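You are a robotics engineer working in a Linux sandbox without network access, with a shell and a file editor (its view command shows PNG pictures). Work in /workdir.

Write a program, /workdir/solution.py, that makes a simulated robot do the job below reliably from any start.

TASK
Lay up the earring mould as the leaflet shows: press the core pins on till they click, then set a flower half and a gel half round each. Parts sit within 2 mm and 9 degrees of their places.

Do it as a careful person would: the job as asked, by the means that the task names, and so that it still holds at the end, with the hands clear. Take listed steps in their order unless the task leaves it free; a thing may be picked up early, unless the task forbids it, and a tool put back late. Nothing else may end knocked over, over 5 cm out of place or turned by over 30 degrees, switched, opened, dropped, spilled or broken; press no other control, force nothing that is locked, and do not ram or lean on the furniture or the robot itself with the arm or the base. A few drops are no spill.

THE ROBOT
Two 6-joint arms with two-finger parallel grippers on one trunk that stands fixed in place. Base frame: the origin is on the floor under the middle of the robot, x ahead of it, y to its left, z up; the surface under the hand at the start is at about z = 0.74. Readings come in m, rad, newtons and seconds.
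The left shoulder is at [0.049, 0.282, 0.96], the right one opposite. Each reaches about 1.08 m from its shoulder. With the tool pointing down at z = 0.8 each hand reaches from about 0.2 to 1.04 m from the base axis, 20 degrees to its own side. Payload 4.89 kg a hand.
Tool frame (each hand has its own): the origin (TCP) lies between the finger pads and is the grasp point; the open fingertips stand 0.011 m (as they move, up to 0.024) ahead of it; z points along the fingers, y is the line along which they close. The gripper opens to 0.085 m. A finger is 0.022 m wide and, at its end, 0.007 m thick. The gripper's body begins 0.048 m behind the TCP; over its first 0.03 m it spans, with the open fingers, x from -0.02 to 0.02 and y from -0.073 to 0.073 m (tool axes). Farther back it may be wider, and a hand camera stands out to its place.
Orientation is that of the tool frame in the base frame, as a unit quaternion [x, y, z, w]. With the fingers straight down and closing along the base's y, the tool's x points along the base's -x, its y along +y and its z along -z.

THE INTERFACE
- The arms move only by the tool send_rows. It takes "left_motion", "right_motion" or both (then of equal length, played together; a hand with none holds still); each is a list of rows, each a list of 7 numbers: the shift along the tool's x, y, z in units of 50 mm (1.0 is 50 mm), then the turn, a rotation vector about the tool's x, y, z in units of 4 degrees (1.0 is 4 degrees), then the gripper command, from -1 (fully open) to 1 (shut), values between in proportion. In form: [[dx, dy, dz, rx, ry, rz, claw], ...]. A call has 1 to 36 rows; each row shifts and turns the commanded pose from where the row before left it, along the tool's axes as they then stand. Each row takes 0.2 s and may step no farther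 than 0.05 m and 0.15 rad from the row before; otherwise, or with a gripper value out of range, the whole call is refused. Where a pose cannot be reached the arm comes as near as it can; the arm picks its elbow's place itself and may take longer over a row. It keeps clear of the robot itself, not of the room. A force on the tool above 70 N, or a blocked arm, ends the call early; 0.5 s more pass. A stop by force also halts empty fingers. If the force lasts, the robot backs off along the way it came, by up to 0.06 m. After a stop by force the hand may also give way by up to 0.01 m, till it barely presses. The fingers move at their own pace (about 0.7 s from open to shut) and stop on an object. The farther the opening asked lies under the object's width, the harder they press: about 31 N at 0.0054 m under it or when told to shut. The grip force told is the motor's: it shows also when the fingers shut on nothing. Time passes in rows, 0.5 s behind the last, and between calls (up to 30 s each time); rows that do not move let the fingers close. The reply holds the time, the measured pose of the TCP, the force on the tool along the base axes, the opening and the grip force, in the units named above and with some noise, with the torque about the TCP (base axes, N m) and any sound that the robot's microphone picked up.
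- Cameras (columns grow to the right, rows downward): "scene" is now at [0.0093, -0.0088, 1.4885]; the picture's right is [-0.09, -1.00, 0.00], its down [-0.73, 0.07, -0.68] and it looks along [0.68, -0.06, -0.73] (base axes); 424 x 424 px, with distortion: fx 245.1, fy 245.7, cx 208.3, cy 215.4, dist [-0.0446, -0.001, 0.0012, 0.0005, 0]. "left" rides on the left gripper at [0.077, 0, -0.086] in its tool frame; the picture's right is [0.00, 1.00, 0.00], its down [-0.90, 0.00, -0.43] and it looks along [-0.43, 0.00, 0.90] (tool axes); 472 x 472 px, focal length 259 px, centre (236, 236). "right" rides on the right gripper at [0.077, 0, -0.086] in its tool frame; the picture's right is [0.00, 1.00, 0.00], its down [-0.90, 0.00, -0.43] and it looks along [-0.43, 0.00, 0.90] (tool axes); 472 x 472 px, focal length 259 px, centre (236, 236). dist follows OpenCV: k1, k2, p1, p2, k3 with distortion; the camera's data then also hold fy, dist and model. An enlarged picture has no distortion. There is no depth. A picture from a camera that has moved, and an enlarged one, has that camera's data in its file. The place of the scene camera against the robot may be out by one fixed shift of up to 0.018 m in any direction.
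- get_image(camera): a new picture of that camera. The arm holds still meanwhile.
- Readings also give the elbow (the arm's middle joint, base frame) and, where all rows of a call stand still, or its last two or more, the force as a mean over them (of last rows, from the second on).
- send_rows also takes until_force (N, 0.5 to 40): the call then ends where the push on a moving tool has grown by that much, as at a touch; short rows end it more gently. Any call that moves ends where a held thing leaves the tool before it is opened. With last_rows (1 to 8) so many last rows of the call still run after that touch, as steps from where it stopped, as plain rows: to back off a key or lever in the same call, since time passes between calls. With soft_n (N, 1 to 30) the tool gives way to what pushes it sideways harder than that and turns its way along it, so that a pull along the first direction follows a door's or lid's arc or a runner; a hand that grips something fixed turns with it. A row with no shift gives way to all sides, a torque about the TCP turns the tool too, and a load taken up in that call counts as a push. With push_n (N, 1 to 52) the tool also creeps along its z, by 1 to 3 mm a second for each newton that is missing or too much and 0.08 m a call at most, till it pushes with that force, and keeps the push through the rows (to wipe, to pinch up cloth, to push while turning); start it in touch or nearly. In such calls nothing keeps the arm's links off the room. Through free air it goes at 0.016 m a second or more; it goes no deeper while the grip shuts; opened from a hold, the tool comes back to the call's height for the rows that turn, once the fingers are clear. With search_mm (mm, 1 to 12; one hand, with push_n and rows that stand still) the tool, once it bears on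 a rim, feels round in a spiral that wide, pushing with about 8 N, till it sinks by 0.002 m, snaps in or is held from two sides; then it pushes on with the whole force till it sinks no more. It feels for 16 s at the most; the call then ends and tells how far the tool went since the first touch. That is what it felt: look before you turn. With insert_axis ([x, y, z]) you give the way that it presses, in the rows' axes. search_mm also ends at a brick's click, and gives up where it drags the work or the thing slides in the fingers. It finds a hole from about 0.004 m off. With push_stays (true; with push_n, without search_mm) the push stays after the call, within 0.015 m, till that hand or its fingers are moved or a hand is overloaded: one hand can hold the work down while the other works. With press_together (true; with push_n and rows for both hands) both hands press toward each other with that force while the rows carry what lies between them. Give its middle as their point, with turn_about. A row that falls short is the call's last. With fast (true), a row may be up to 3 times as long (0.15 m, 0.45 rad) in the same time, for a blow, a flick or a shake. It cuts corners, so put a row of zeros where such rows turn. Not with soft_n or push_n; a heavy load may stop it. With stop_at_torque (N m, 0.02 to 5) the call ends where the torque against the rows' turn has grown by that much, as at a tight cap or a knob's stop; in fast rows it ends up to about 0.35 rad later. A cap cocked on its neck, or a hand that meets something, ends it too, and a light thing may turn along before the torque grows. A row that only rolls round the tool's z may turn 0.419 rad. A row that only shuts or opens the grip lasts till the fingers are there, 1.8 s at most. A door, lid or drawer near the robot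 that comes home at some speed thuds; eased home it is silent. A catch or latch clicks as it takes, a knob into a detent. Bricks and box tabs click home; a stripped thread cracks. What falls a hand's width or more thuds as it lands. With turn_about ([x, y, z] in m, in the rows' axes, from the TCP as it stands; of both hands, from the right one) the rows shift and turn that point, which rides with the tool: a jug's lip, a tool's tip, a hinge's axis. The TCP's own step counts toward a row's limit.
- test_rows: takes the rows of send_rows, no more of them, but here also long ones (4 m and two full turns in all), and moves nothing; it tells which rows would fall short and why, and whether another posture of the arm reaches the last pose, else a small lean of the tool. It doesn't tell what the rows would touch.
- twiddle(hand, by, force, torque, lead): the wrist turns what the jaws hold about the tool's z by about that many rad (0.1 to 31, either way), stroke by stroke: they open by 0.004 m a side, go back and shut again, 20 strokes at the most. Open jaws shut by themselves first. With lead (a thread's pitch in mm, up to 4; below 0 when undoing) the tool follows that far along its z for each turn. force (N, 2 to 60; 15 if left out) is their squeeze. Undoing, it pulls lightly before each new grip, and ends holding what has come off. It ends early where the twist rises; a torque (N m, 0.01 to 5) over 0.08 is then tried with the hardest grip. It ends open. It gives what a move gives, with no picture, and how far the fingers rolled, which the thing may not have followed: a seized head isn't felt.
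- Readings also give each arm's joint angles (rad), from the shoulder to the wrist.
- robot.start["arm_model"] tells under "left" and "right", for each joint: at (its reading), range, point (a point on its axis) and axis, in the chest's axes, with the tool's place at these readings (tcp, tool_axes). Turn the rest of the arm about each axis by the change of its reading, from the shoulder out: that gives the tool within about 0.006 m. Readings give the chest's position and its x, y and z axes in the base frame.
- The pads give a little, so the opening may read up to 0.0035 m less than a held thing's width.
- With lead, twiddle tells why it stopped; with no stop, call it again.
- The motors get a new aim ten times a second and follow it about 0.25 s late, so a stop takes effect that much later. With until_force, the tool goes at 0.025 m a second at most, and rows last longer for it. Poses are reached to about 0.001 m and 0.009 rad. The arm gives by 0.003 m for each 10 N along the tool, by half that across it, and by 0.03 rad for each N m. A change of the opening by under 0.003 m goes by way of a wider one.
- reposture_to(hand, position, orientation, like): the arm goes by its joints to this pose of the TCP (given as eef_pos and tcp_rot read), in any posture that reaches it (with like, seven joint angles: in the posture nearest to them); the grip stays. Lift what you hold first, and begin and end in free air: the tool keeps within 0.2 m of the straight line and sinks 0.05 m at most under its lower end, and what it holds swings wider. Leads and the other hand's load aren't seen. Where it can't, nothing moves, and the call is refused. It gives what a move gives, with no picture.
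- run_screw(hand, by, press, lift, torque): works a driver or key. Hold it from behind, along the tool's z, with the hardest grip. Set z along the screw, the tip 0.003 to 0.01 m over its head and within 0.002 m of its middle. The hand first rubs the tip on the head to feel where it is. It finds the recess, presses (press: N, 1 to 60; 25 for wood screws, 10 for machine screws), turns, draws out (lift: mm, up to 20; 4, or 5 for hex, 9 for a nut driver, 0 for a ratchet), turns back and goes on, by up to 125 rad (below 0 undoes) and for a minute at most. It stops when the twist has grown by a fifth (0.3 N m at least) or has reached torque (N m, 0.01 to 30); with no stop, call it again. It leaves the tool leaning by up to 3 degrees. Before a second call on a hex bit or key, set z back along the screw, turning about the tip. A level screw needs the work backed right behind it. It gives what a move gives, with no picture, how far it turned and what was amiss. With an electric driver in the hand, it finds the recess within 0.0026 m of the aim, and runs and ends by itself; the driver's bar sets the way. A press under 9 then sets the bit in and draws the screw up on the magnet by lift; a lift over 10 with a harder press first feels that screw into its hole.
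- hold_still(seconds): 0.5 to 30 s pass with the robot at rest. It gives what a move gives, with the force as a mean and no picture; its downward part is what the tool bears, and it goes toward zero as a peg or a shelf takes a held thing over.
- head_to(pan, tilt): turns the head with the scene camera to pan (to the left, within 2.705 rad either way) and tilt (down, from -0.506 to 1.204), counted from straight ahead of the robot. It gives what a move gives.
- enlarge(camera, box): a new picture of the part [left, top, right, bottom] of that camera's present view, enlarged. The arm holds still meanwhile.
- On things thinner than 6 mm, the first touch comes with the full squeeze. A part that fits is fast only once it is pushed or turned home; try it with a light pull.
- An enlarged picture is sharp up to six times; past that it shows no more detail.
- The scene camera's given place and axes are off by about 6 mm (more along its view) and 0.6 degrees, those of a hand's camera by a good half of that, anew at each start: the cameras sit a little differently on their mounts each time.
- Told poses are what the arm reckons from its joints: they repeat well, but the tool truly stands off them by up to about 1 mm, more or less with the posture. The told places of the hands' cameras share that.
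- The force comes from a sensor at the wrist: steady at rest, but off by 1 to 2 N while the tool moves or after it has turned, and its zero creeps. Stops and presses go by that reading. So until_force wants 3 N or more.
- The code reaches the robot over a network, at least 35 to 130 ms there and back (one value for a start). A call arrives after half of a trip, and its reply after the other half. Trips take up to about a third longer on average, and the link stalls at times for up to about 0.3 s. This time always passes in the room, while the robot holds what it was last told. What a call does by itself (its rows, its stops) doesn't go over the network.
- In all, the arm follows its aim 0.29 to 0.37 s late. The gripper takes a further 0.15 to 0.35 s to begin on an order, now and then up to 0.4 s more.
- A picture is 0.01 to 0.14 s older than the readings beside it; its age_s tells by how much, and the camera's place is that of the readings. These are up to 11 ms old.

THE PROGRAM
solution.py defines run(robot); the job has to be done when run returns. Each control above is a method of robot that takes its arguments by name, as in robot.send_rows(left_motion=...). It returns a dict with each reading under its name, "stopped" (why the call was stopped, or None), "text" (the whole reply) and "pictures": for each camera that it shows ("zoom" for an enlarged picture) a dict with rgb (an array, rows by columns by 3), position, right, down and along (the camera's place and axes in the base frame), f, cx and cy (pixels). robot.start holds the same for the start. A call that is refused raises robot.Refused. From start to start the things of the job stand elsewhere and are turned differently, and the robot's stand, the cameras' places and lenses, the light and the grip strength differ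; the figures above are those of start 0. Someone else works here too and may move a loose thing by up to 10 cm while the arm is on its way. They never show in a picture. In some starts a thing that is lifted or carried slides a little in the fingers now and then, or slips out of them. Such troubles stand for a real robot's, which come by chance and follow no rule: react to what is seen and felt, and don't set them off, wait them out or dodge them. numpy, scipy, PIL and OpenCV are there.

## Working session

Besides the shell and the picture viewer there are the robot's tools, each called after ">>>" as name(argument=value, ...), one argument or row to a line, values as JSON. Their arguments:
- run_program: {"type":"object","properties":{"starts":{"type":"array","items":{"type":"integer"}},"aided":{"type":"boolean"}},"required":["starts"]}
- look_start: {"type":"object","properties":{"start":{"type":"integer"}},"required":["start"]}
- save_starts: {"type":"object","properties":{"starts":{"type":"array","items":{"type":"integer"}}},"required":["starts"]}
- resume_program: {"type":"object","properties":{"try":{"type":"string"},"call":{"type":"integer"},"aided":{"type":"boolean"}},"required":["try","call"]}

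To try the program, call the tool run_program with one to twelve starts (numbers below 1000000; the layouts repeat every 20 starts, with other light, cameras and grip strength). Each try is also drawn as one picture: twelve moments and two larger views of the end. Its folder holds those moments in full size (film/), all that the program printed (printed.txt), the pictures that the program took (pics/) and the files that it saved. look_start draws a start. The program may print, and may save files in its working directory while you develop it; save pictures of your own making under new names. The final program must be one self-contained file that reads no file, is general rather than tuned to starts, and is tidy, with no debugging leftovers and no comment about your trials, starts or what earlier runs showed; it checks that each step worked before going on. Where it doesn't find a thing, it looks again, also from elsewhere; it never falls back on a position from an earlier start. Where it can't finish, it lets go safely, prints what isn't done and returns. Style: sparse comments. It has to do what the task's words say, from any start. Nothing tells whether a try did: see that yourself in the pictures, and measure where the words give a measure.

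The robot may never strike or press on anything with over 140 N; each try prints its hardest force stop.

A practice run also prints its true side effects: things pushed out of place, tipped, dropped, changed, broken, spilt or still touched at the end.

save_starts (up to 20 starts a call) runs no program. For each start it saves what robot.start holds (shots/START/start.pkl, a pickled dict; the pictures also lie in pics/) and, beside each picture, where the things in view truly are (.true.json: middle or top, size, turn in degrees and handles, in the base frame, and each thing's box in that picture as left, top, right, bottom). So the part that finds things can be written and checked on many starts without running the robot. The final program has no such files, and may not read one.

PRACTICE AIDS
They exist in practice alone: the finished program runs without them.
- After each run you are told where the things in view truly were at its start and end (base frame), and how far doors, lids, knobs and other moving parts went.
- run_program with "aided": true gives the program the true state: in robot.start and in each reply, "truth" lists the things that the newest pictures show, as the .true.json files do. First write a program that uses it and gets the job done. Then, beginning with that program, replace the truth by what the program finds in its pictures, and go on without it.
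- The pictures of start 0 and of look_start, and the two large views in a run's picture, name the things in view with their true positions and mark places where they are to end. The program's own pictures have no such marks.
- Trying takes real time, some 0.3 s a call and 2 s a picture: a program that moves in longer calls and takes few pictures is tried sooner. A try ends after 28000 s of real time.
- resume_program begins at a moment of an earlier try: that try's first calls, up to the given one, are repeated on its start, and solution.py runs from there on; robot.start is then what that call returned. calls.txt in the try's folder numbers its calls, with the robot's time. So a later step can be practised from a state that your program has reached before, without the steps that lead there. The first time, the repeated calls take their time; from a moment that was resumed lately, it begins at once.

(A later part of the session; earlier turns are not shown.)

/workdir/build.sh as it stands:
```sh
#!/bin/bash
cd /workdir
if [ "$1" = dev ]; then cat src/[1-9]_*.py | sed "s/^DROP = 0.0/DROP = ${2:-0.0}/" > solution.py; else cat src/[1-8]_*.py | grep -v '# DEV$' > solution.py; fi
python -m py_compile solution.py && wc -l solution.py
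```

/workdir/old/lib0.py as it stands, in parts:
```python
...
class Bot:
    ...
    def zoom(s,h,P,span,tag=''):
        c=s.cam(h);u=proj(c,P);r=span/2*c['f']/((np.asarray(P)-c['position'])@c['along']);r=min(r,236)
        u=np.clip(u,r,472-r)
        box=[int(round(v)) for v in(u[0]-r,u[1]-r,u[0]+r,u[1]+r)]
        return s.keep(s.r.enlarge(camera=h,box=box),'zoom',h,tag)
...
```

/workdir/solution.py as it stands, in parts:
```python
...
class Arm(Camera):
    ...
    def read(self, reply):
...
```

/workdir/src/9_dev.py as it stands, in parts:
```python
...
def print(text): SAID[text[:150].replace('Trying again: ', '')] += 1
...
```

View /workdir/m.png

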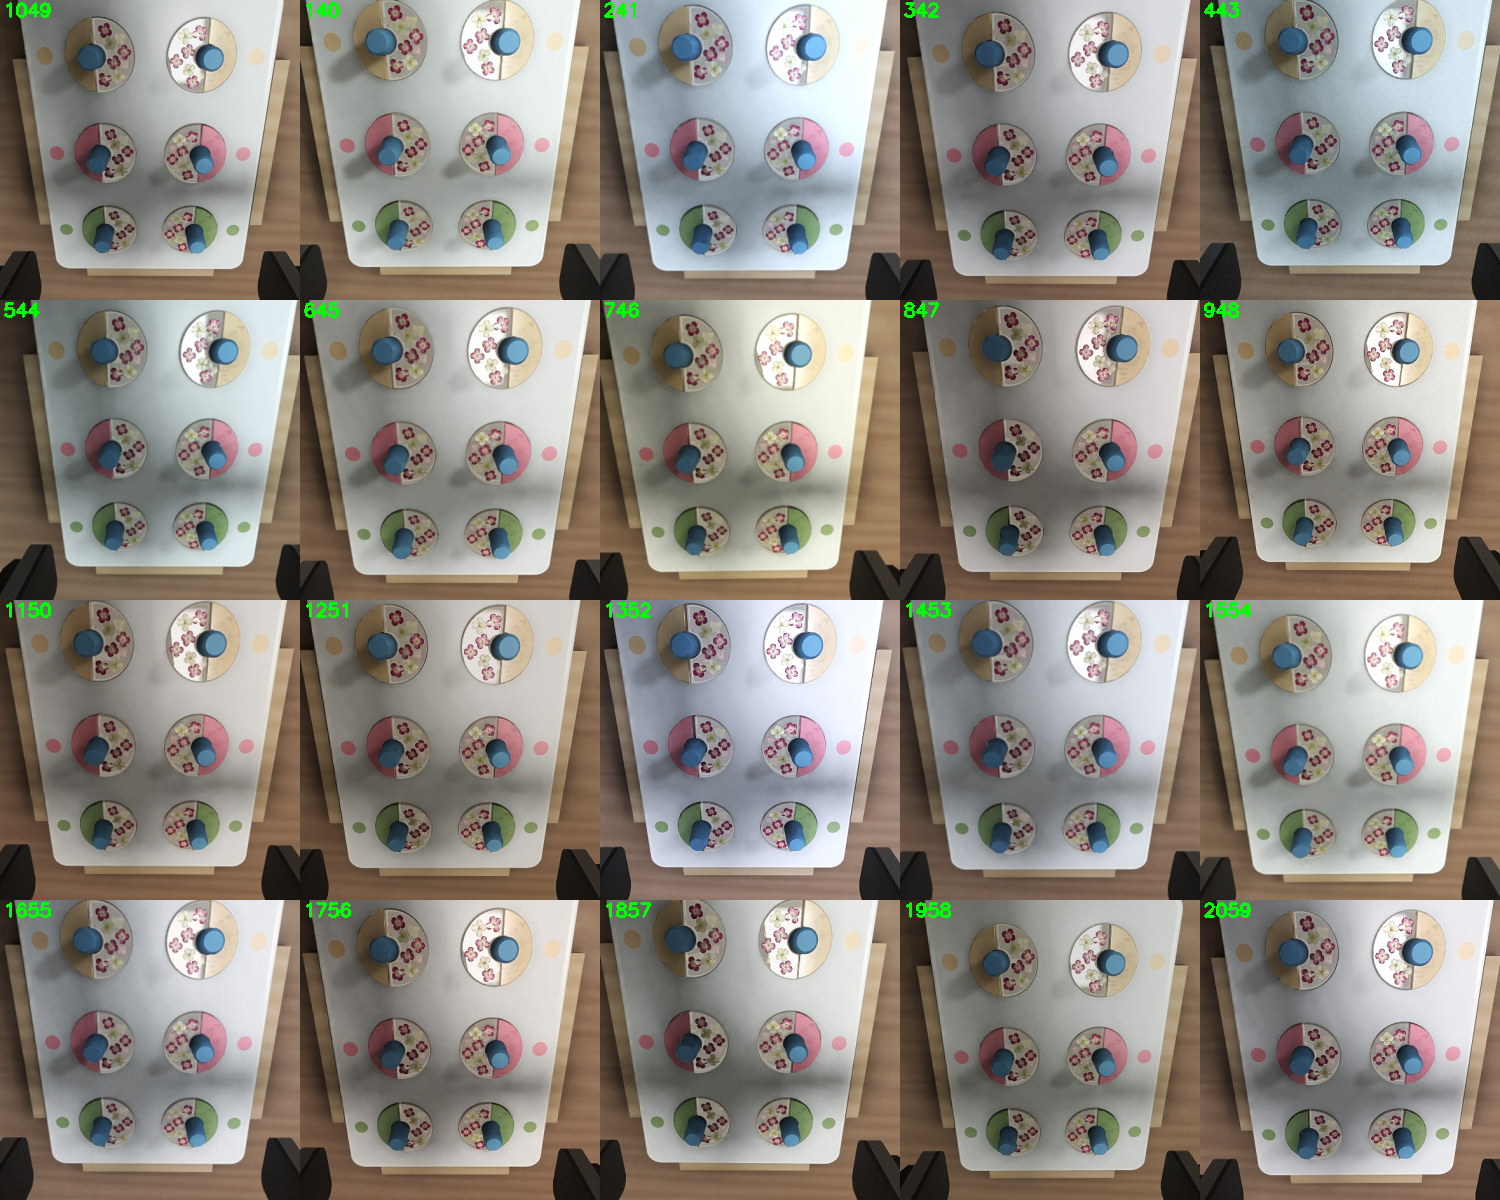

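```bash
cd /workdir && cat > t23.py <<'EOF'
import glob,json,sys,cv2,numpy as np
ims=[]
for d,a,b in zip(sys.argv[1::3],sys.argv[2::3],sys.argv[3::3]):
    fs=sorted(glob.glob(d+'/pics/*zoom.png'),key=lambda p:int(p.split('/')[-1].split('_')[0]))[int(a):int(b)]
    for f in fs:
        im=cv2.resize(cv2.imread(f),(160,160),interpolation=cv2.INTER_AREA); cv2.putText(im,d.split('start')[-1]+':'+f.split('/')[-1][:3],(3,12),0,.4,(0,255,0),1); ims.append(im)
    ims+=[ims[0]*0]*(-len(ims)%10)
cv2.imwrite('m.png',np.vstack([np.hstack(ims[i:i+10]) for i in range(0,len(ims),10)]))
EOF
python t23.py runs/033_start1049 -32 -12 runs/034_start1655 -28 -8 runs/034_start1352 -60 -30
```

```text
(no output)
```

View /workdir/m.png

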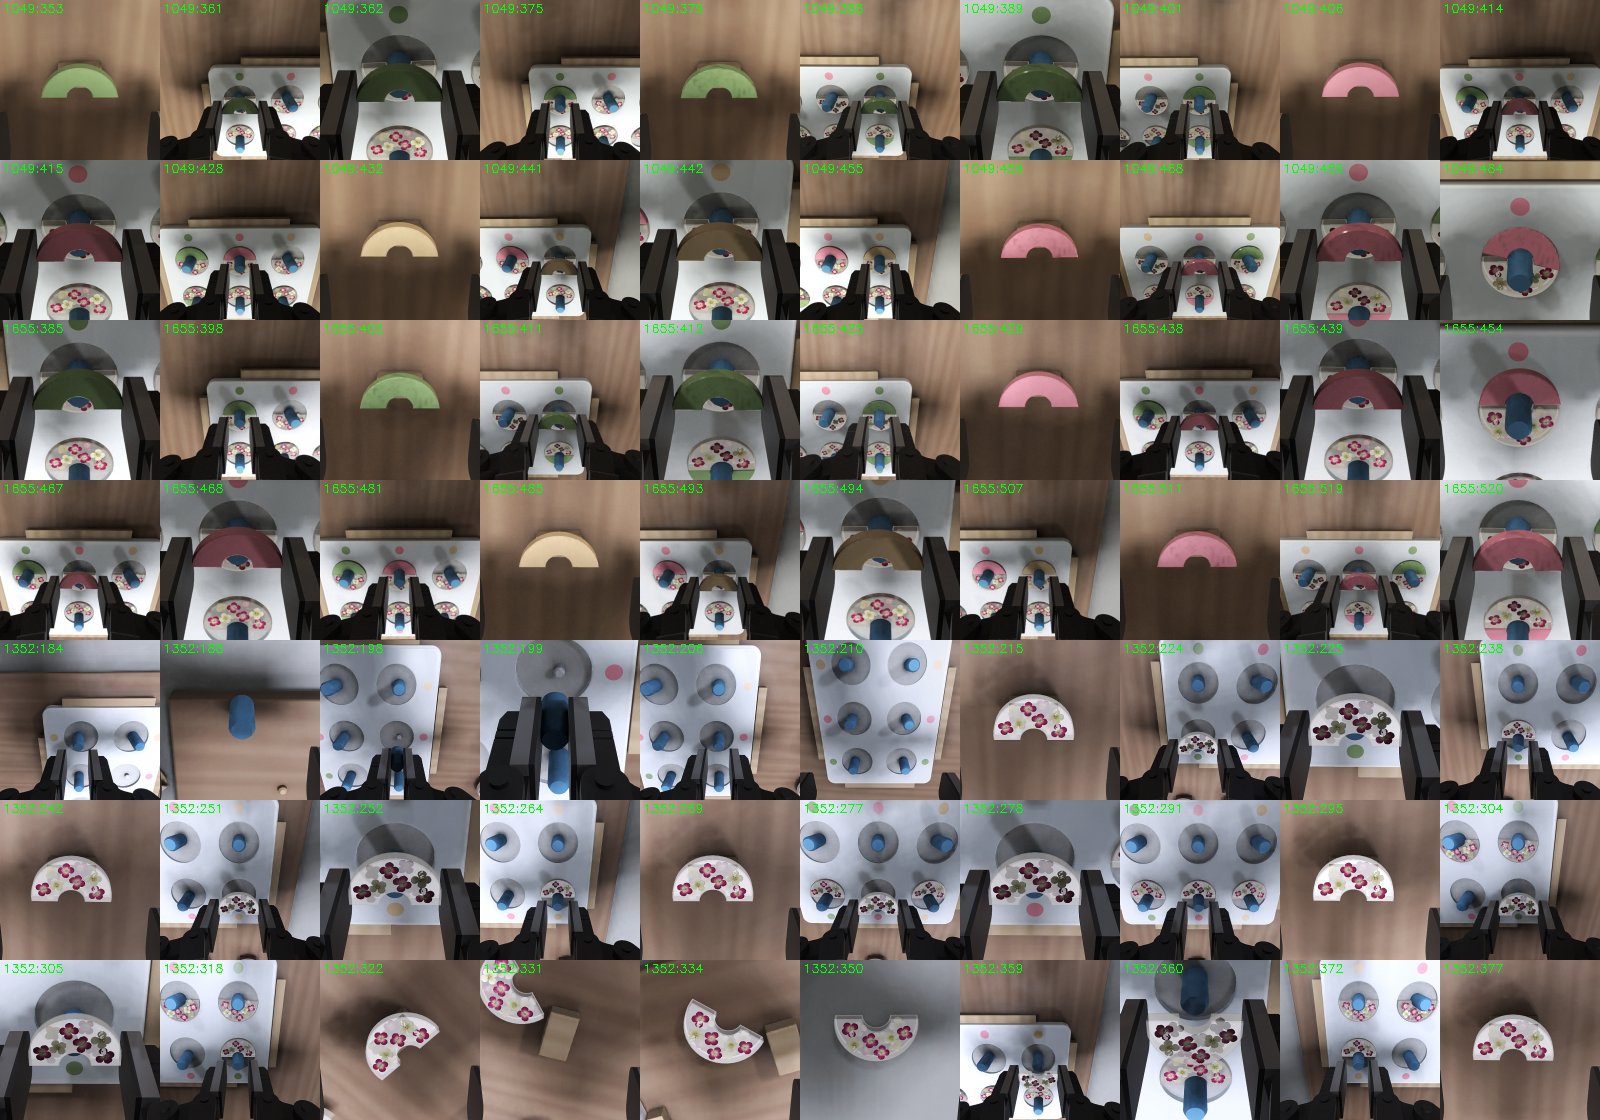

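```bash
cd /workdir && ./build.sh dev
```

```text
1434 solution.py
```

>>> run_program(
  starts=[1352,1049,1655],
  aided=true,
)

```text
start 1352: the program ran to its end; ended at 732 s after 514 calls; force stops 0; side effects: none; picture: runs/035_start1352/film.png
truly, at the start (base frame, m): flower half middle [0.545, 0.08, 0.763], turned -90.0 degrees; beige gel half middle [0.613, -0.272, 0.763], turned -90.0 degrees; flower half middle [0.545, 0.01, 0.763], turned -90.0 degrees; beige gel half middle [0.613, -0.342, 0.763], turned -90.0 degrees; flower half middle [0.613, 0.08, 0.763], turned -90.0 degrees; pink gel half middle [0.681, -0.272, 0.763], turned -90.0 degrees; flower half middle [0.613, 0.01, 0.763], turned -90.0 degrees; pink gel half middle [0.681, -0.342, 0.763], turned -90.0 degrees; flower half middle [0.681, 0.08, 0.763], turned -90.0 degrees; green gel half middle [0.545, -0.272, 0.763], turned -90.0 degrees; flower half middle [0.681, 0.01, 0.763], turned -90.0 degrees; green gel half middle [0.545, -0.342, 0.763], turned -90.0 degrees; core pin middle [0.778, -0.044, 0.763], turned 134.0 degrees; core pin middle [0.64, -0.437, 0.763], turned -62.0 degrees; core pin middle [0.554, 0.263, 0.751], turned 0.0 degrees; core pin middle [0.498, -0.441, 0.763], turned -58.0 degrees
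truly, at the end (base frame, m): flower half middle [0.558, -0.107, 0.762], turned -90.0 degrees; beige gel half middle [0.558, -0.089, 0.762], turned -89.0 degrees; flower half middle [0.558, -0.144, 0.762], turned 90.0 degrees; beige gel half middle [0.558, -0.161, 0.762], turned 89.0 degrees; flower half middle [0.61, -0.107, 0.762], turned -91.0 degrees; pink gel half middle [0.61, -0.089, 0.762], turned -91.0 degrees; flower half middle [0.61, -0.144, 0.762], turned 88.0 degrees; pink gel half middle [0.61, -0.161, 0.762], turned 89.0 degrees; flower half middle [0.662, -0.107, 0.762], turned -89.0 degrees; green gel half middle [0.662, -0.089, 0.762], turned -89.0 degrees; flower half middle [0.662, -0.144, 0.762], turned 89.0 degrees; green gel half middle [0.661, -0.161, 0.762], turned 88.0 degrees; core pin middle [0.662, -0.154, 0.771], turned 132.0 degrees; core pin middle [0.558, -0.154, 0.771], turned -61.0 degrees; core pin middle [0.558, -0.097, 0.771], turned -90.0 degrees; core pin middle [0.61, -0.097, 0.771], turned -56.0 degrees
{'The mould is laid up.': 1}

start 1049: the program ran to its end; ended at 624 s after 478 calls; force stops 0; side effects: none; picture: runs/035_start1049/film.png
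truly, at the start (base frame, m): flower half middle [0.495, 0.03, 0.763], turned -90.0 degrees; beige gel half middle [0.563, -0.322, 0.763], turned -90.0 degrees; flower half middle [0.495, -0.04, 0.763], turned -90.0 degrees; beige gel half middle [0.563, -0.392, 0.763], turned -90.0 degrees; flower half middle [0.563, 0.03, 0.763], turned -90.0 degrees; pink gel half middle [0.631, -0.322, 0.763], turned -90.0 degrees; flower half middle [0.563, -0.04, 0.763], turned -90.0 degrees; pink gel half middle [0.631, -0.392, 0.763], turned -90.0 degrees; flower half middle [0.631, 0.03, 0.763], turned -90.0 degrees; green gel half middle [0.495, -0.322, 0.763], turned -90.0 degrees; flower half middle [0.631, -0.04, 0.763], turned -90.0 degrees; green gel half middle [0.495, -0.392, 0.763], turned -90.0 degrees; core pin middle [0.635, -0.075, 0.763], turned 13.0 degrees; core pin middle [0.42, -0.288, 0.751], turned 142.0 degrees; core pin middle [0.678, -0.008, 0.763], turned -56.0 degrees; core pin middle [0.614, -0.273, 0.763], turned 78.0 degrees
truly, at the end (base frame, m): flower half middle [0.508, -0.156, 0.762], turned -91.0 degrees; beige gel half middle [0.508, -0.138, 0.762], turned -92.0 degrees; flower half middle [0.508, -0.193, 0.762], turned 88.0 degrees; beige gel half middle [0.508, -0.211, 0.762], turned 88.0 degrees; flower half middle [0.56, -0.156, 0.762], turned -89.0 degrees; pink gel half middle [0.56, -0.138, 0.762], turned -88.0 degrees; flower half middle [0.559, -0.193, 0.762], turned 91.0 degrees; pink gel half middle [0.56, -0.21, 0.762], turned 91.0 degrees; flower half middle [0.612, -0.156, 0.762], turned -90.0 degrees; green gel half middle [0.612, -0.139, 0.762], turned -90.0 degrees; flower half middle [0.612, -0.193, 0.762],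 turned 89.0 degrees; green gel half middle [0.612, -0.211, 0.762], turned 90.0 degrees; core pin middle [0.508, -0.146, 0.771], turned 12.0 degrees; core pin middle [0.508, -0.203, 0.771], turned 142.0 degrees; core pin middle [0.56, -0.146, 0.771], turned -57.0 degrees; core pin middle [0.56, -0.203, 0.771], turned 78.0 degrees
{'The mould is laid up.': 1}

start 1655: the program ran to its end; ended at 723 s after 509 calls; force stops 0; side effects: none; picture: runs/035_start1655/film.png
truly, at the start (base frame, m): flower half middle [0.545, 0.08, 0.763], turned -90.0 degrees; beige gel half middle [0.613, -0.272, 0.763], turned -90.0 degrees; flower half middle [0.545, 0.01, 0.763], turned -90.0 degrees; beige gel half middle [0.613, -0.342, 0.763], turned -90.0 degrees; flower half middle [0.613, 0.08, 0.763], turned -90.0 degrees; pink gel half middle [0.681, -0.272, 0.763], turned -90.0 degrees; flower half middle [0.613, 0.01, 0.763], turned -90.0 degrees; pink gel half middle [0.681, -0.342, 0.763], turned -90.0 degrees; flower half middle [0.681, 0.08, 0.763], turned -90.0 degrees; green gel half middle [0.545, -0.272, 0.763], turned -90.0 degrees; flower half middle [0.681, 0.01, 0.763], turned -90.0 degrees; green gel half middle [0.545, -0.342, 0.763], turned -90.0 degrees; core pin middle [0.465, -0.096, 0.751], turned 9.0 degrees; core pin middle [0.685, -0.24, 0.763], turned 3.0 degrees; core pin middle [0.587, 0.232, 0.751], turned 146.0 degrees; core pin middle [0.769, -0.179, 0.763], turned -3.0 degrees
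truly, at the end (base frame, m): flower half middle [0.557, -0.107, 0.762], turned -91.0 degrees; beige gel half middle [0.558, -0.089, 0.762], turned -90.0 degrees; flower half middle [0.558, -0.143, 0.762], turned 90.0 degrees; beige gel half middle [0.558, -0.161, 0.762], turned 90.0 degrees; flower half middle [0.61, -0.107, 0.762], turned -90.0 degrees; pink gel half middle [0.609, -0.089, 0.762], turned -88.0 degrees; flower half middle [0.61, -0.143, 0.762], turned 91.0 degrees; pink gel half middle [0.61, -0.161, 0.762], turned 92.0 degrees; flower half middle [0.662, -0.107, 0.762], turned -92.0 degrees; green gel half middle [0.662, -0.089, 0.762], turned -92.0 degrees; flower half middle [0.662, -0.143, 0.762], turned 88.0 degrees; green gel half middle [0.661, -0.161, 0.762], turned 88.0 degrees; core pin middle [0.558, -0.153, 0.771], turned 11.0 degrees; core pin middle [0.61, -0.096, 0.771], turned 3.0 degrees; core pin middle [0.558, -0.096, 0.771], turned 84.0 degrees; core pin middle [0.61, -0.153, 0.771], turned -5.0 degrees
{'The mould is laid up.': 1}
```

```bash
cd /workdir && cp old/final_1.py solution.py; grep -m1 -B17 -A1 MISHAP runs/035_start1352/out.txt | cut -c1-190; for s in 1049 1655; do echo; grep -m1 -B17 MISHAP runs/035_start$s/out.txt | cut -c1-140; done
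```

```text
(no output)
```

```bash
cd /workdir && md5sum solution.py old/final_1.py && wc -l solution.py && grep -n -i -E "DEV|open\(|pickle|imwrite|truth|\.save" solution.py | head; python -c "import ast;ast.parse(open('solution.py').read());print('ok')"; ls runs | tail -5; cat t22.py
```

```text
335a1e9d0bdc9cc811e5ec0a63d4aea4  solution.py
335a1e9d0bdc9cc811e5ec0a63d4aea4  old/final_1.py
1336 solution.py
ok
034_start1958
034_start2059
035_start1049
035_start1352
035_start1655
import glob,json,sys,cv2,numpy as np
ims=[]
for d in sum((sorted(glob.glob(g)) for g in sys.argv[1:]),[]):
    for j in sorted(glob.glob(d+'/pics/*zoom.json'),key=lambda p:int(p.split('/')[-1].split('_')[0]))[::-1]:
        c=json.load(open(j))
        if 0.925<c['position'][2]<0.95: break
    im=cv2.resize(cv2.imread(j[:-4]+'png'),(300,300),interpolation=cv2.INTER_AREA); cv2.putText(im,d.split('start')[-1],(3,16),0,.6,(0,255,0),2); ims.append(im)
ims+=[ims[0]*0]*(-len(ims)%5)
cv2.imwrite('m.png',np.vstack([np.hstack(ims[i:i+5]) for i in range(0,len(ims),5)]))
```

>>> run_program(
  starts=[3001,3104,3207,3310,3412,3515],
)

```text
start 3001: the program ran to its end; ended at 740 s after 513 calls; force stops 0; side effects: none; picture: runs/036_start3001/film.png
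truly, at the start (base frame, m): flower half middle [0.645, 0.13, 0.763], turned -90.0 degrees; beige gel half middle [0.713, -0.222, 0.763], turned -90.0 degrees; flower half middle [0.645, 0.06, 0.763], turned -90.0 degrees; beige gel half middle [0.713, -0.292, 0.763], turned -90.0 degrees; flower half middle [0.713, 0.13, 0.763], turned -90.0 degrees; pink gel half middle [0.781, -0.222, 0.763], turned -90.0 degrees; flower half middle [0.713, 0.06, 0.763], turned -90.0 degrees; pink gel half middle [0.781, -0.292, 0.763], turned -90.0 degrees; flower half middle [0.781, 0.13, 0.763], turned -90.0 degrees; green gel half middle [0.645, -0.222, 0.763], turned -90.0 degrees; flower half middle [0.781, 0.06, 0.763], turned -90.0 degrees; green gel half middle [0.645, -0.292, 0.763], turned -90.0 degrees; core pin middle [0.605, -0.406, 0.763], turned -59.0 degrees; core pin middle [0.874, 0.164, 0.763], turned 124.0 degrees; core pin middle [0.587, 0.076, 0.751], turned 75.0 degrees; core pin middle [0.734, -0.263, 0.763], turned -86.0 degrees
truly, at the end (base frame, m): flower half middle [0.658, -0.057, 0.762], turned -91.0 degrees; beige gel half middle [0.658, -0.039, 0.762], turned -90.0 degrees; flower half middle [0.762, -0.094, 0.762], turned 89.0 degrees; beige gel half middle [0.658, -0.111, 0.762], turned 88.0 degrees; flower half middle [0.71, -0.057, 0.762], turned -89.0 degrees; pink gel half middle [0.71, -0.039, 0.762], turned -89.0 degrees; flower half middle [0.658, -0.094, 0.762], turned 88.0 degrees; pink gel half middle [0.71, -0.111, 0.762], turned 90.0 degrees; flower half middle [0.762, -0.057, 0.762], turned -90.0 degrees; green gel half middle [0.762, -0.039, 0.762], turned -92.0 degrees; flower half middle [0.71, -0.094, 0.762], turned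 90.0 degrees; green gel half middle [0.762, -0.111, 0.762], turned 89.0 degrees; core pin middle [0.762, -0.047, 0.771], turned -80.0 degrees; core pin middle [0.658, -0.104, 0.771], turned -59.0 degrees; core pin middle [0.71, -0.047, 0.771], turned 124.0 degrees; core pin middle [0.762, -0.104, 0.771], turned -57.0 degrees
Trying again: the pin part slipped out of the fingers.
The mould is laid up.

start 3104: the program ran to its end; ended at 649 s after 476 calls; force stops 0; side effects: none; picture: runs/036_start3104/film.png
truly, at the start (base frame, m): flower half middle [0.495, 0.03, 0.763], turned -90.0 degrees; beige gel half middle [0.563, -0.322, 0.763], turned -90.0 degrees; flower half middle [0.495, -0.04, 0.763], turned -90.0 degrees; beige gel half middle [0.563, -0.392, 0.763], turned -90.0 degrees; flower half middle [0.563, 0.03, 0.763], turned -90.0 degrees; pink gel half middle [0.631, -0.322, 0.763], turned -90.0 degrees; flower half middle [0.563, -0.04, 0.763], turned -90.0 degrees; pink gel half middle [0.631, -0.392, 0.763], turned -90.0 degrees; flower half middle [0.631, 0.03, 0.763], turned -90.0 degrees; green gel half middle [0.495, -0.322, 0.763], turned -90.0 degrees; flower half middle [0.631, -0.04, 0.763], turned -90.0 degrees; green gel half middle [0.495, -0.392, 0.763], turned -90.0 degrees; core pin middle [0.712, 0.106, 0.763], turned -176.0 degrees; core pin middle [0.681, -0.35, 0.763], turned 144.0 degrees; core pin middle [0.669, 0.017, 0.763], turned -92.0 degrees; core pin middle [0.455, -0.39, 0.763], turned -132.0 degrees
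truly, at the end (base frame, m): flower half middle [0.507, -0.157, 0.762], turned -92.0 degrees; beige gel half middle [0.508, -0.139, 0.762], turned -93.0 degrees; flower half middle [0.508, -0.194, 0.762], turned 88.0 degrees; beige gel half middle [0.507, -0.212, 0.762], turned 88.0 degrees; flower half middle [0.56, -0.157, 0.762], turned -89.0 degrees; pink gel half middle [0.559, -0.139, 0.762], turned -87.0 degrees; flower half middle [0.559, -0.194, 0.762], turned 90.0 degrees; pink gel half middle [0.56, -0.212, 0.762], turned 90.0 degrees; flower half middle [0.612, -0.157, 0.762], turned -87.0 degrees; green gel half middle [0.612, -0.14, 0.762], turned -88.0 degrees; flower half middle [0.612, -0.194, 0.762], turned 88.0 degrees; green gel half middle [0.611, -0.212, 0.762], turned 88.0 degrees; core pin middle [0.612, -0.147, 0.771], turned -175.0 degrees; core pin middle [0.612, -0.204, 0.771], turned 144.0 degrees; core pin middle [0.56, -0.147, 0.771], turned -93.0 degrees; core pin middle [0.56, -0.204, 0.771], turned -130.0 degrees
The mould is laid up.

start 3207: the program ran to its end; ended at 704 s after 506 calls; force stops 0; side effects: none; picture: runs/036_start3207/film.png
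truly, at the start (base frame, m): flower half middle [0.595, -0.02, 0.763], turned -90.0 degrees; beige gel half middle [0.663, -0.372, 0.763], turned -90.0 degrees; flower half middle [0.595, -0.09, 0.763], turned -90.0 degrees; beige gel half middle [0.663, -0.442, 0.763], turned -90.0 degrees; flower half middle [0.663, -0.02, 0.763], turned -90.0 degrees; pink gel half middle [0.731, -0.372, 0.763], turned -90.0 degrees; flower half middle [0.663, -0.09, 0.763], turned -90.0 degrees; pink gel half middle [0.731, -0.442, 0.763], turned -90.0 degrees; flower half middle [0.731, -0.02, 0.763], turned -90.0 degrees; green gel half middle [0.595, -0.372, 0.763], turned -90.0 degrees; flower half middle [0.731, -0.09, 0.763], turned -90.0 degrees; green gel half middle [0.595, -0.442, 0.763], turned -90.0 degrees; core pin middle [0.751, 0.16, 0.751], turned 140.0 degrees; core pin middle [0.614, -0.399, 0.763], turned 94.0 degrees; core pin middle [0.768, -0.099, 0.763], turned 102.0 degrees; core pin middle [0.742, -0.547, 0.763], turned -75.0 degrees
truly, at the end (base frame, m): flower half middle [0.608, -0.207, 0.762], turned -91.0 degrees; beige gel half middle [0.608, -0.19, 0.762], turned -91.0 degrees; flower half middle [0.608, -0.244, 0.762], turned 90.0 degrees; beige gel half middle [0.608, -0.261, 0.762], turned 90.0 degrees; flower half middle [0.66, -0.207, 0.762], turned -89.0 degrees; pink gel half middle [0.66, -0.189, 0.762], turned -90.0 degrees; flower half middle [0.659, -0.244, 0.762], turned 92.0 degrees; pink gel half middle [0.66, -0.261, 0.762], turned 93.0 degrees; flower half middle [0.712, -0.207, 0.762], turned -90.0 degrees; green gel half middle [0.712, -0.189, 0.762], turned -90.0 degrees; flower half middle [0.712, -0.243, 0.762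], turned 88.0 degrees; green gel half middle [0.712, -0.261, 0.762], turned 88.0 degrees; core pin middle [0.608, -0.197, 0.771], turned 52.0 degrees; core pin middle [0.66, -0.254, 0.771], turned 140.0 degrees; core pin middle [0.712, -0.197, 0.771], turned 102.0 degrees; core pin middle [0.712, -0.254, 0.771], turned -75.0 degrees
The mould is laid up.

start 3310: the program ran to its end; ended at 687 s after 491 calls; force stops 0; side effects: none; picture: runs/036_start3310/film.png
truly, at the start (base frame, m): flower half middle [0.495, -0.02, 0.763], turned -90.0 degrees; beige gel half middle [0.563, -0.372, 0.763], turned -90.0 degrees; flower half middle [0.495, -0.09, 0.763], turned -90.0 degrees; beige gel half middle [0.563, -0.442, 0.763], turned -90.0 degrees; flower half middle [0.563, -0.02, 0.763], turned -90.0 degrees; pink gel half middle [0.631, -0.372, 0.763], turned -90.0 degrees; flower half middle [0.563, -0.09, 0.763], turned -90.0 degrees; pink gel half middle [0.631, -0.442, 0.763], turned -90.0 degrees; flower half middle [0.631, -0.02, 0.763], turned -90.0 degrees; green gel half middle [0.495, -0.372, 0.763], turned -90.0 degrees; flower half middle [0.631, -0.09, 0.763], turned -90.0 degrees; green gel half middle [0.495, -0.442, 0.763], turned -90.0 degrees; core pin middle [0.534, 0.019, 0.763], turned 55.0 degrees; core pin middle [0.7, -0.395, 0.763], turned 97.0 degrees; core pin middle [0.584, 0.034, 0.763], turned 16.0 degrees; core pin middle [0.646, -0.615, 0.751], turned -21.0 degrees
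truly, at the end (base frame, m): flower half middle [0.508, -0.206, 0.762], turned -89.0 degrees; beige gel half middle [0.507, -0.188, 0.762], turned -89.0 degrees; flower half middle [0.508, -0.243, 0.762], turned 88.0 degrees; beige gel half middle [0.508, -0.26, 0.762], turned 88.0 degrees; flower half middle [0.56, -0.206, 0.762], turned -89.0 degrees; pink gel half middle [0.56, -0.188, 0.762], turned -89.0 degrees; flower half middle [0.56, -0.243, 0.762], turned 91.0 degrees; pink gel half middle [0.56, -0.26, 0.762], turned 91.0 degrees; flower half middle [0.612, -0.206, 0.762], turned -88.0 degrees; green gel half middle [0.611, -0.188, 0.762], turned -88.0 degrees; flower half middle [0.612, -0.242, 0.762], turned 89.0 degrees; green gel half middle [0.612, -0.26, 0.762], turned 91.0 degrees; core pin middle [0.508, -0.196, 0.771], turned 55.0 degrees; core pin middle [0.612, -0.196, 0.771], turned 98.0 degrees; core pin middle [0.56, -0.196, 0.771], turned 16.0 degrees; core pin middle [0.612, -0.253, 0.771], turned 69.0 degrees
Trying again: the pink part slipped out of the fingers.
The mould is laid up.

start 3412: the program ran to its end; ended at 844 s after 602 calls; force stops 0; side effects: none; picture: runs/036_start3412/film.png
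truly, at the start (base frame, m): flower half middle [0.545, 0.08, 0.763], turned -90.0 degrees; beige gel half middle [0.613, -0.272, 0.763], turned -90.0 degrees; flower half middle [0.545, 0.01, 0.763], turned -90.0 degrees; beige gel half middle [0.613, -0.342, 0.763], turned -90.0 degrees; flower half middle [0.613, 0.08, 0.763], turned -90.0 degrees; pink gel half middle [0.681, -0.272, 0.763], turned -90.0 degrees; flower half middle [0.613, 0.01, 0.763], turned -90.0 degrees; pink gel half middle [0.681, -0.342, 0.763], turned -90.0 degrees; flower half middle [0.681, 0.08, 0.763], turned -90.0 degrees; green gel half middle [0.545, -0.272, 0.763], turned -90.0 degrees; flower half middle [0.681, 0.01, 0.763], turned -90.0 degrees; green gel half middle [0.545, -0.342, 0.763], turned -90.0 degrees; core pin middle [0.778, -0.044, 0.763], turned 134.0 degrees; core pin middle [0.64, -0.437, 0.763], turned -62.0 degrees; core pin middle [0.554, 0.263, 0.751], turned 0.0 degrees; core pin middle [0.498, -0.441, 0.763], turned -58.0 degrees
truly, at the end (base frame, m): flower half middle [0.558, -0.106, 0.762], turned -92.0 degrees; beige gel half middle [0.559, -0.089, 0.762], turned -92.0 degrees; flower half middle [0.559, -0.143, 0.762], turned 89.0 degrees; beige gel half middle [0.559, -0.161, 0.762], turned 89.0 degrees; flower half middle [0.611, -0.107, 0.762], turned -90.0 degrees; pink gel half middle [0.611, -0.089, 0.762], turned -89.0 degrees; flower half middle [0.611, -0.143, 0.762], turned 91.0 degrees; pink gel half middle [0.611, -0.161, 0.762], turned 92.0 degrees; flower half middle [0.663, -0.106, 0.762], turned -89.0 degrees; green gel half middle [0.662, -0.089, 0.762], turned -89.0 degrees; flower half middle [0.663, -0.143, 0.762],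 turned 91.0 degrees; green gel half middle [0.663, -0.161, 0.762], turned 91.0 degrees; core pin middle [0.663, -0.153, 0.771], turned 134.0 degrees; core pin middle [0.559, -0.153, 0.771], turned -61.0 degrees; core pin middle [0.558, -0.096, 0.771], turned -90.0 degrees; core pin middle [0.61, -0.096, 0.771], turned -57.0 degrees
Trying again: the green part slipped out of the fingers.
Trying again: the green part does not sit in its place.
Trying again: the green part does not sit in its place.
Trying again: the green part does not sit in its place.
Trying again: the beige part slipped out of the fingers.
The mould is laid up.

start 3515: the program ran to its end; ended at 680 s after 487 calls; force stops 0; side effects: none; picture: runs/036_start3515/film.png
truly, at the start (base frame, m): flower half middle [0.545, 0.08, 0.763], turned -90.0 degrees; beige gel half middle [0.613, -0.272, 0.763], turned -90.0 degrees; flower half middle [0.545, 0.01, 0.763], turned -90.0 degrees; beige gel half middle [0.613, -0.342, 0.763], turned -90.0 degrees; flower half middle [0.613, 0.08, 0.763], turned -90.0 degrees; pink gel half middle [0.681, -0.272, 0.763], turned -90.0 degrees; flower half middle [0.613, 0.01, 0.763], turned -90.0 degrees; pink gel half middle [0.681, -0.342, 0.763], turned -90.0 degrees; green gel half middle [0.545, -0.272, 0.763], turned -90.0 degrees; flower half middle [0.681, 0.01, 0.763], turned -90.0 degrees; green gel half middle [0.545, -0.342, 0.763], turned -90.0 degrees; core pin middle [0.465, -0.096, 0.751], turned 9.0 degrees; core pin middle [0.685, -0.24, 0.763], turned 3.0 degrees; core pin middle [0.587, 0.232, 0.751], turned 146.0 degrees; core pin middle [0.769, -0.179, 0.763], turned -3.0 degrees; core pin middle [0.751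, 0.153, 0.763], turned 112.0 degrees
truly, at the end (base frame, m): flower half middle [0.558, -0.107, 0.762], turned -91.0 degrees; beige gel half middle [0.558, -0.089, 0.762], turned -90.0 degrees; flower half middle [0.558, -0.144, 0.762], turned 90.0 degrees; beige gel half middle [0.558, -0.161, 0.762], turned 90.0 degrees; flower half middle [0.61, -0.107, 0.762], turned -91.0 degrees; pink gel half middle [0.61, -0.089, 0.762], turned -91.0 degrees; flower half middle [0.61, -0.144, 0.762], turned 88.0 degrees; pink gel half middle [0.61, -0.161, 0.762], turned 88.0 degrees; flower half middle [0.662, -0.107, 0.762], turned -90.0 degrees; green gel half middle [0.662, -0.089, 0.762], turned -90.0 degrees; flower half middle [0.662, -0.144, 0.762], turned 90.0 degrees; green gel half middle [0.662, -0.162, 0.762], turned 89.0 degrees; core pin middle [0.558, -0.154, 0.771], turned 9.0 degrees; core pin middle [0.61, -0.097, 0.771], turned 3.0 degrees; core pin middle [0.558, -0.097, 0.771], turned 84.0 degrees; core pin middle [0.61, -0.154, 0.771], turned -4.0 degrees
The mould is laid up.
```

```bash
cd /workdir && python t22.py 'runs/036*' && cat runs/036_start3412/printed.txt && ls runs/036_start3412 && ls runs/036_start3412/pics | wc -l && head -5 runs/036_start3412/calls.txt && grep -i -n -E "thud|pop|click" runs/036_start3412/calls.txt | head -30
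```

```text
Trying again: the green part slipped out of the fingers.
Trying again: the green part does not sit in its place.
Trying again: the green part does not sit in its place.
Trying again: the green part does not sit in its place.
Trying again: the beige part slipped out of the fingers.
The mould is laid up.
calls.txt
film
film.png
pics
printed.txt
solution.py
216
1 2.1 s send_rows
2 3.1 s send_rows
3 4.0 s send_rows
4 5.7 s send_rows
5 7.0 s head_to
```

View /workdir/m.png

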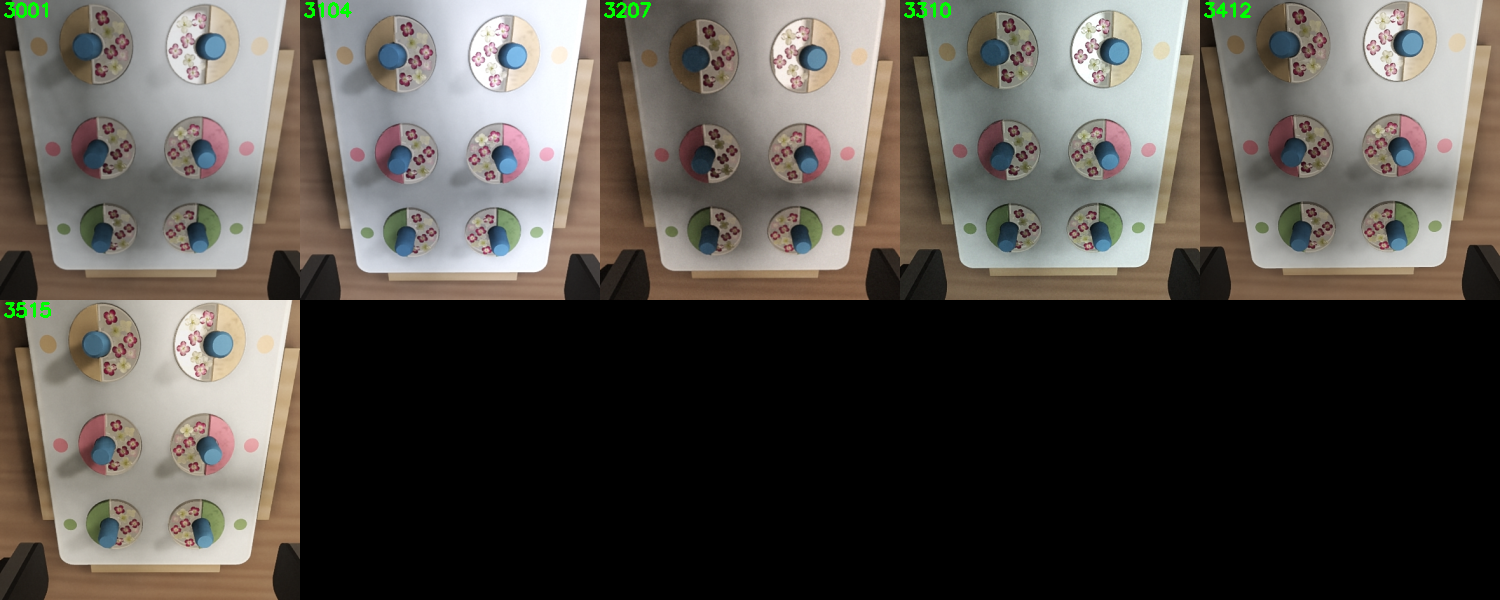

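View /workdir/runs/036_start3412/film.png

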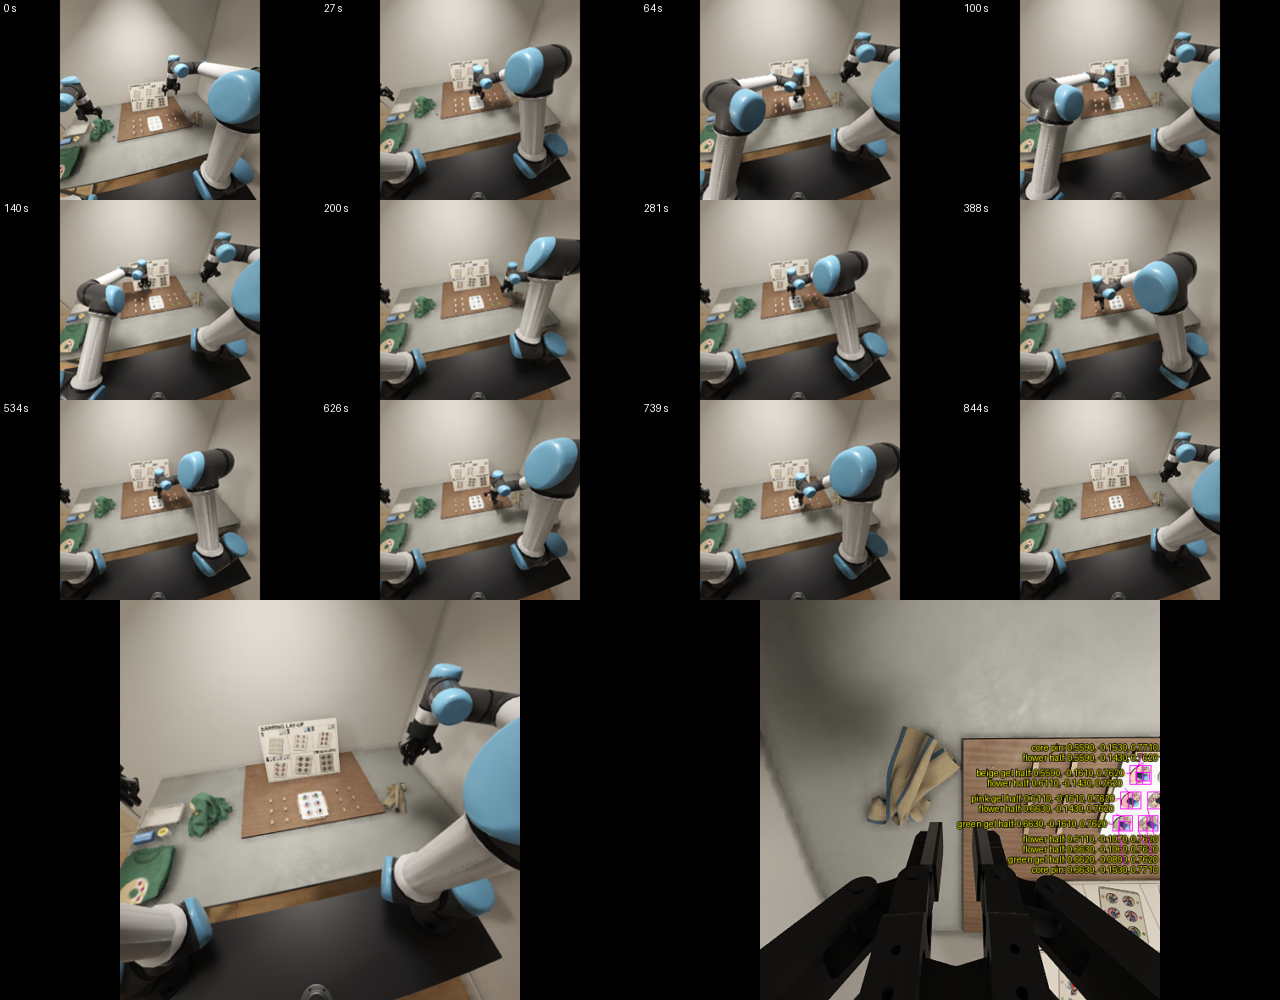

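```bash
cd /workdir && python - <<'E'
import glob,json,cv2,numpy as np
js=sorted(glob.glob('runs/036_start3412/pics/*.json'),key=lambda p:int(p.split('/')[-1].split('_')[0]))
print(len(js))
ims=[]
for j in js[-56:]:
    im=cv2.resize(cv2.imread(j[:-4]+'png'),(220,220),interpolation=cv2.INTER_AREA)
    cv2.putText(im,j.split('/')[-1][:-5],(3,14),0,.5,(0,255,0),2); ims.append(im)
cv2.imwrite('m2.png',np.vstack([np.hstack(ims[i:i+8]) for i in range(0,56,8)]))
E
grep -n "does not sit" -B45 -A10 solution.py | sed -n 1,200p
```

```text
108
1204-        return abs(height) < 1.3 * MM
1205-
1206-    def looks_seated(self, view, step, cell):
1207-        place = self.place(step, cell)
1208-        seen = refine([view], place, (MM, MM, 0), (0, 0, 4))
1209-        turned = 0 if step == "pin" else abs(wrap(seen.heading - place.heading))
1210-        return (seen.match > 0.5 and apart(seen.middle, place.middle) < 1.7 * MM and turned < 7
1211-                and has_colour(view, seen))
1212-
1213-    def verify(self, step, cell, clicked=False):
1214-        """Tick a place off if its part sits there by touch and by sight, else strike it off."""
1215-        place = self.place(step, cell)
1216-        self.done.discard((step, cell))
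1217-        if not clicked and not self.is_down(step, cell):
1218-            return False
1219-        if not self.looks_seated(self.view_cell(cell), step, cell):
1220-            self.hover(place.pos, down(crosswise(yaw_of(self.arm.rot))), 50 * MM)
1221-            if not self.looks_seated(self.view_cell(cell), step, cell):
1222-                return False
1223-        self.done.add((step, cell))
1224-        self.parts = [part for part in self.parts if not coincide(part, place)]
1225-        return True
1226-
1227-    def fill(self, step, cell, part):
1228-        arm = self.arm
1229-        part = self.locate(part)
1230-        self.searched = 0
1231-        for key in self.undone():
1232-            place = self.place(*key)
1233-            if place.kind == part.kind and apart(place.middle, part.middle) < 4 * MM and part.tilt < 25:
1234-                if self.verify(*key):
1235-                    return
1236-        if any(apart(grip.tips, part.middle) < 0.03 for grip in self.failed):
1237-            view = arm.look(part.middle, 0.16)
1238-            self.enlist(self.loose_parts(view, self.mould, part.middle, 0.07, KINDS, ()))
1239-        if self.swing_up(part):
1240-            return
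1241-        grip = self.plan_grip(part)
1242-        self.take(part, grip)
1243-        if not seatable(part, grip.rot, grip.width) or apart(arm.root, self.place(step, cell).pos) > REACH:
1244-            return self.set_aside()
1245-        clicked = self.press_pin(cell) if step == "pin" else self.set_half(step, cell)
1246-        self.let_go()
1247-        if not self.verify(step, cell, clicked):
1248-            self.note(None, replace(self.place(step, cell), sunk=0))
1249:            raise Mishap(f"the {part.kind} part does not sit in its place")
1250-
1251-    def choose(self, step, cells):
1252-        """The part to take next, with the arm and the cell that suit it best."""
1253-        def stretch(way):
1254-            arm, part, cell = way
1255-            place = self.place(step, cell).pos
1256-            far = max(apart(arm.root, part.middle), apart(arm.root, place), 0.86)
1257-            return far + 0.02 * (arm is not self.arm) + 0.01 * apart(part.middle, place)
1258-
1259-        def priority(way):
```

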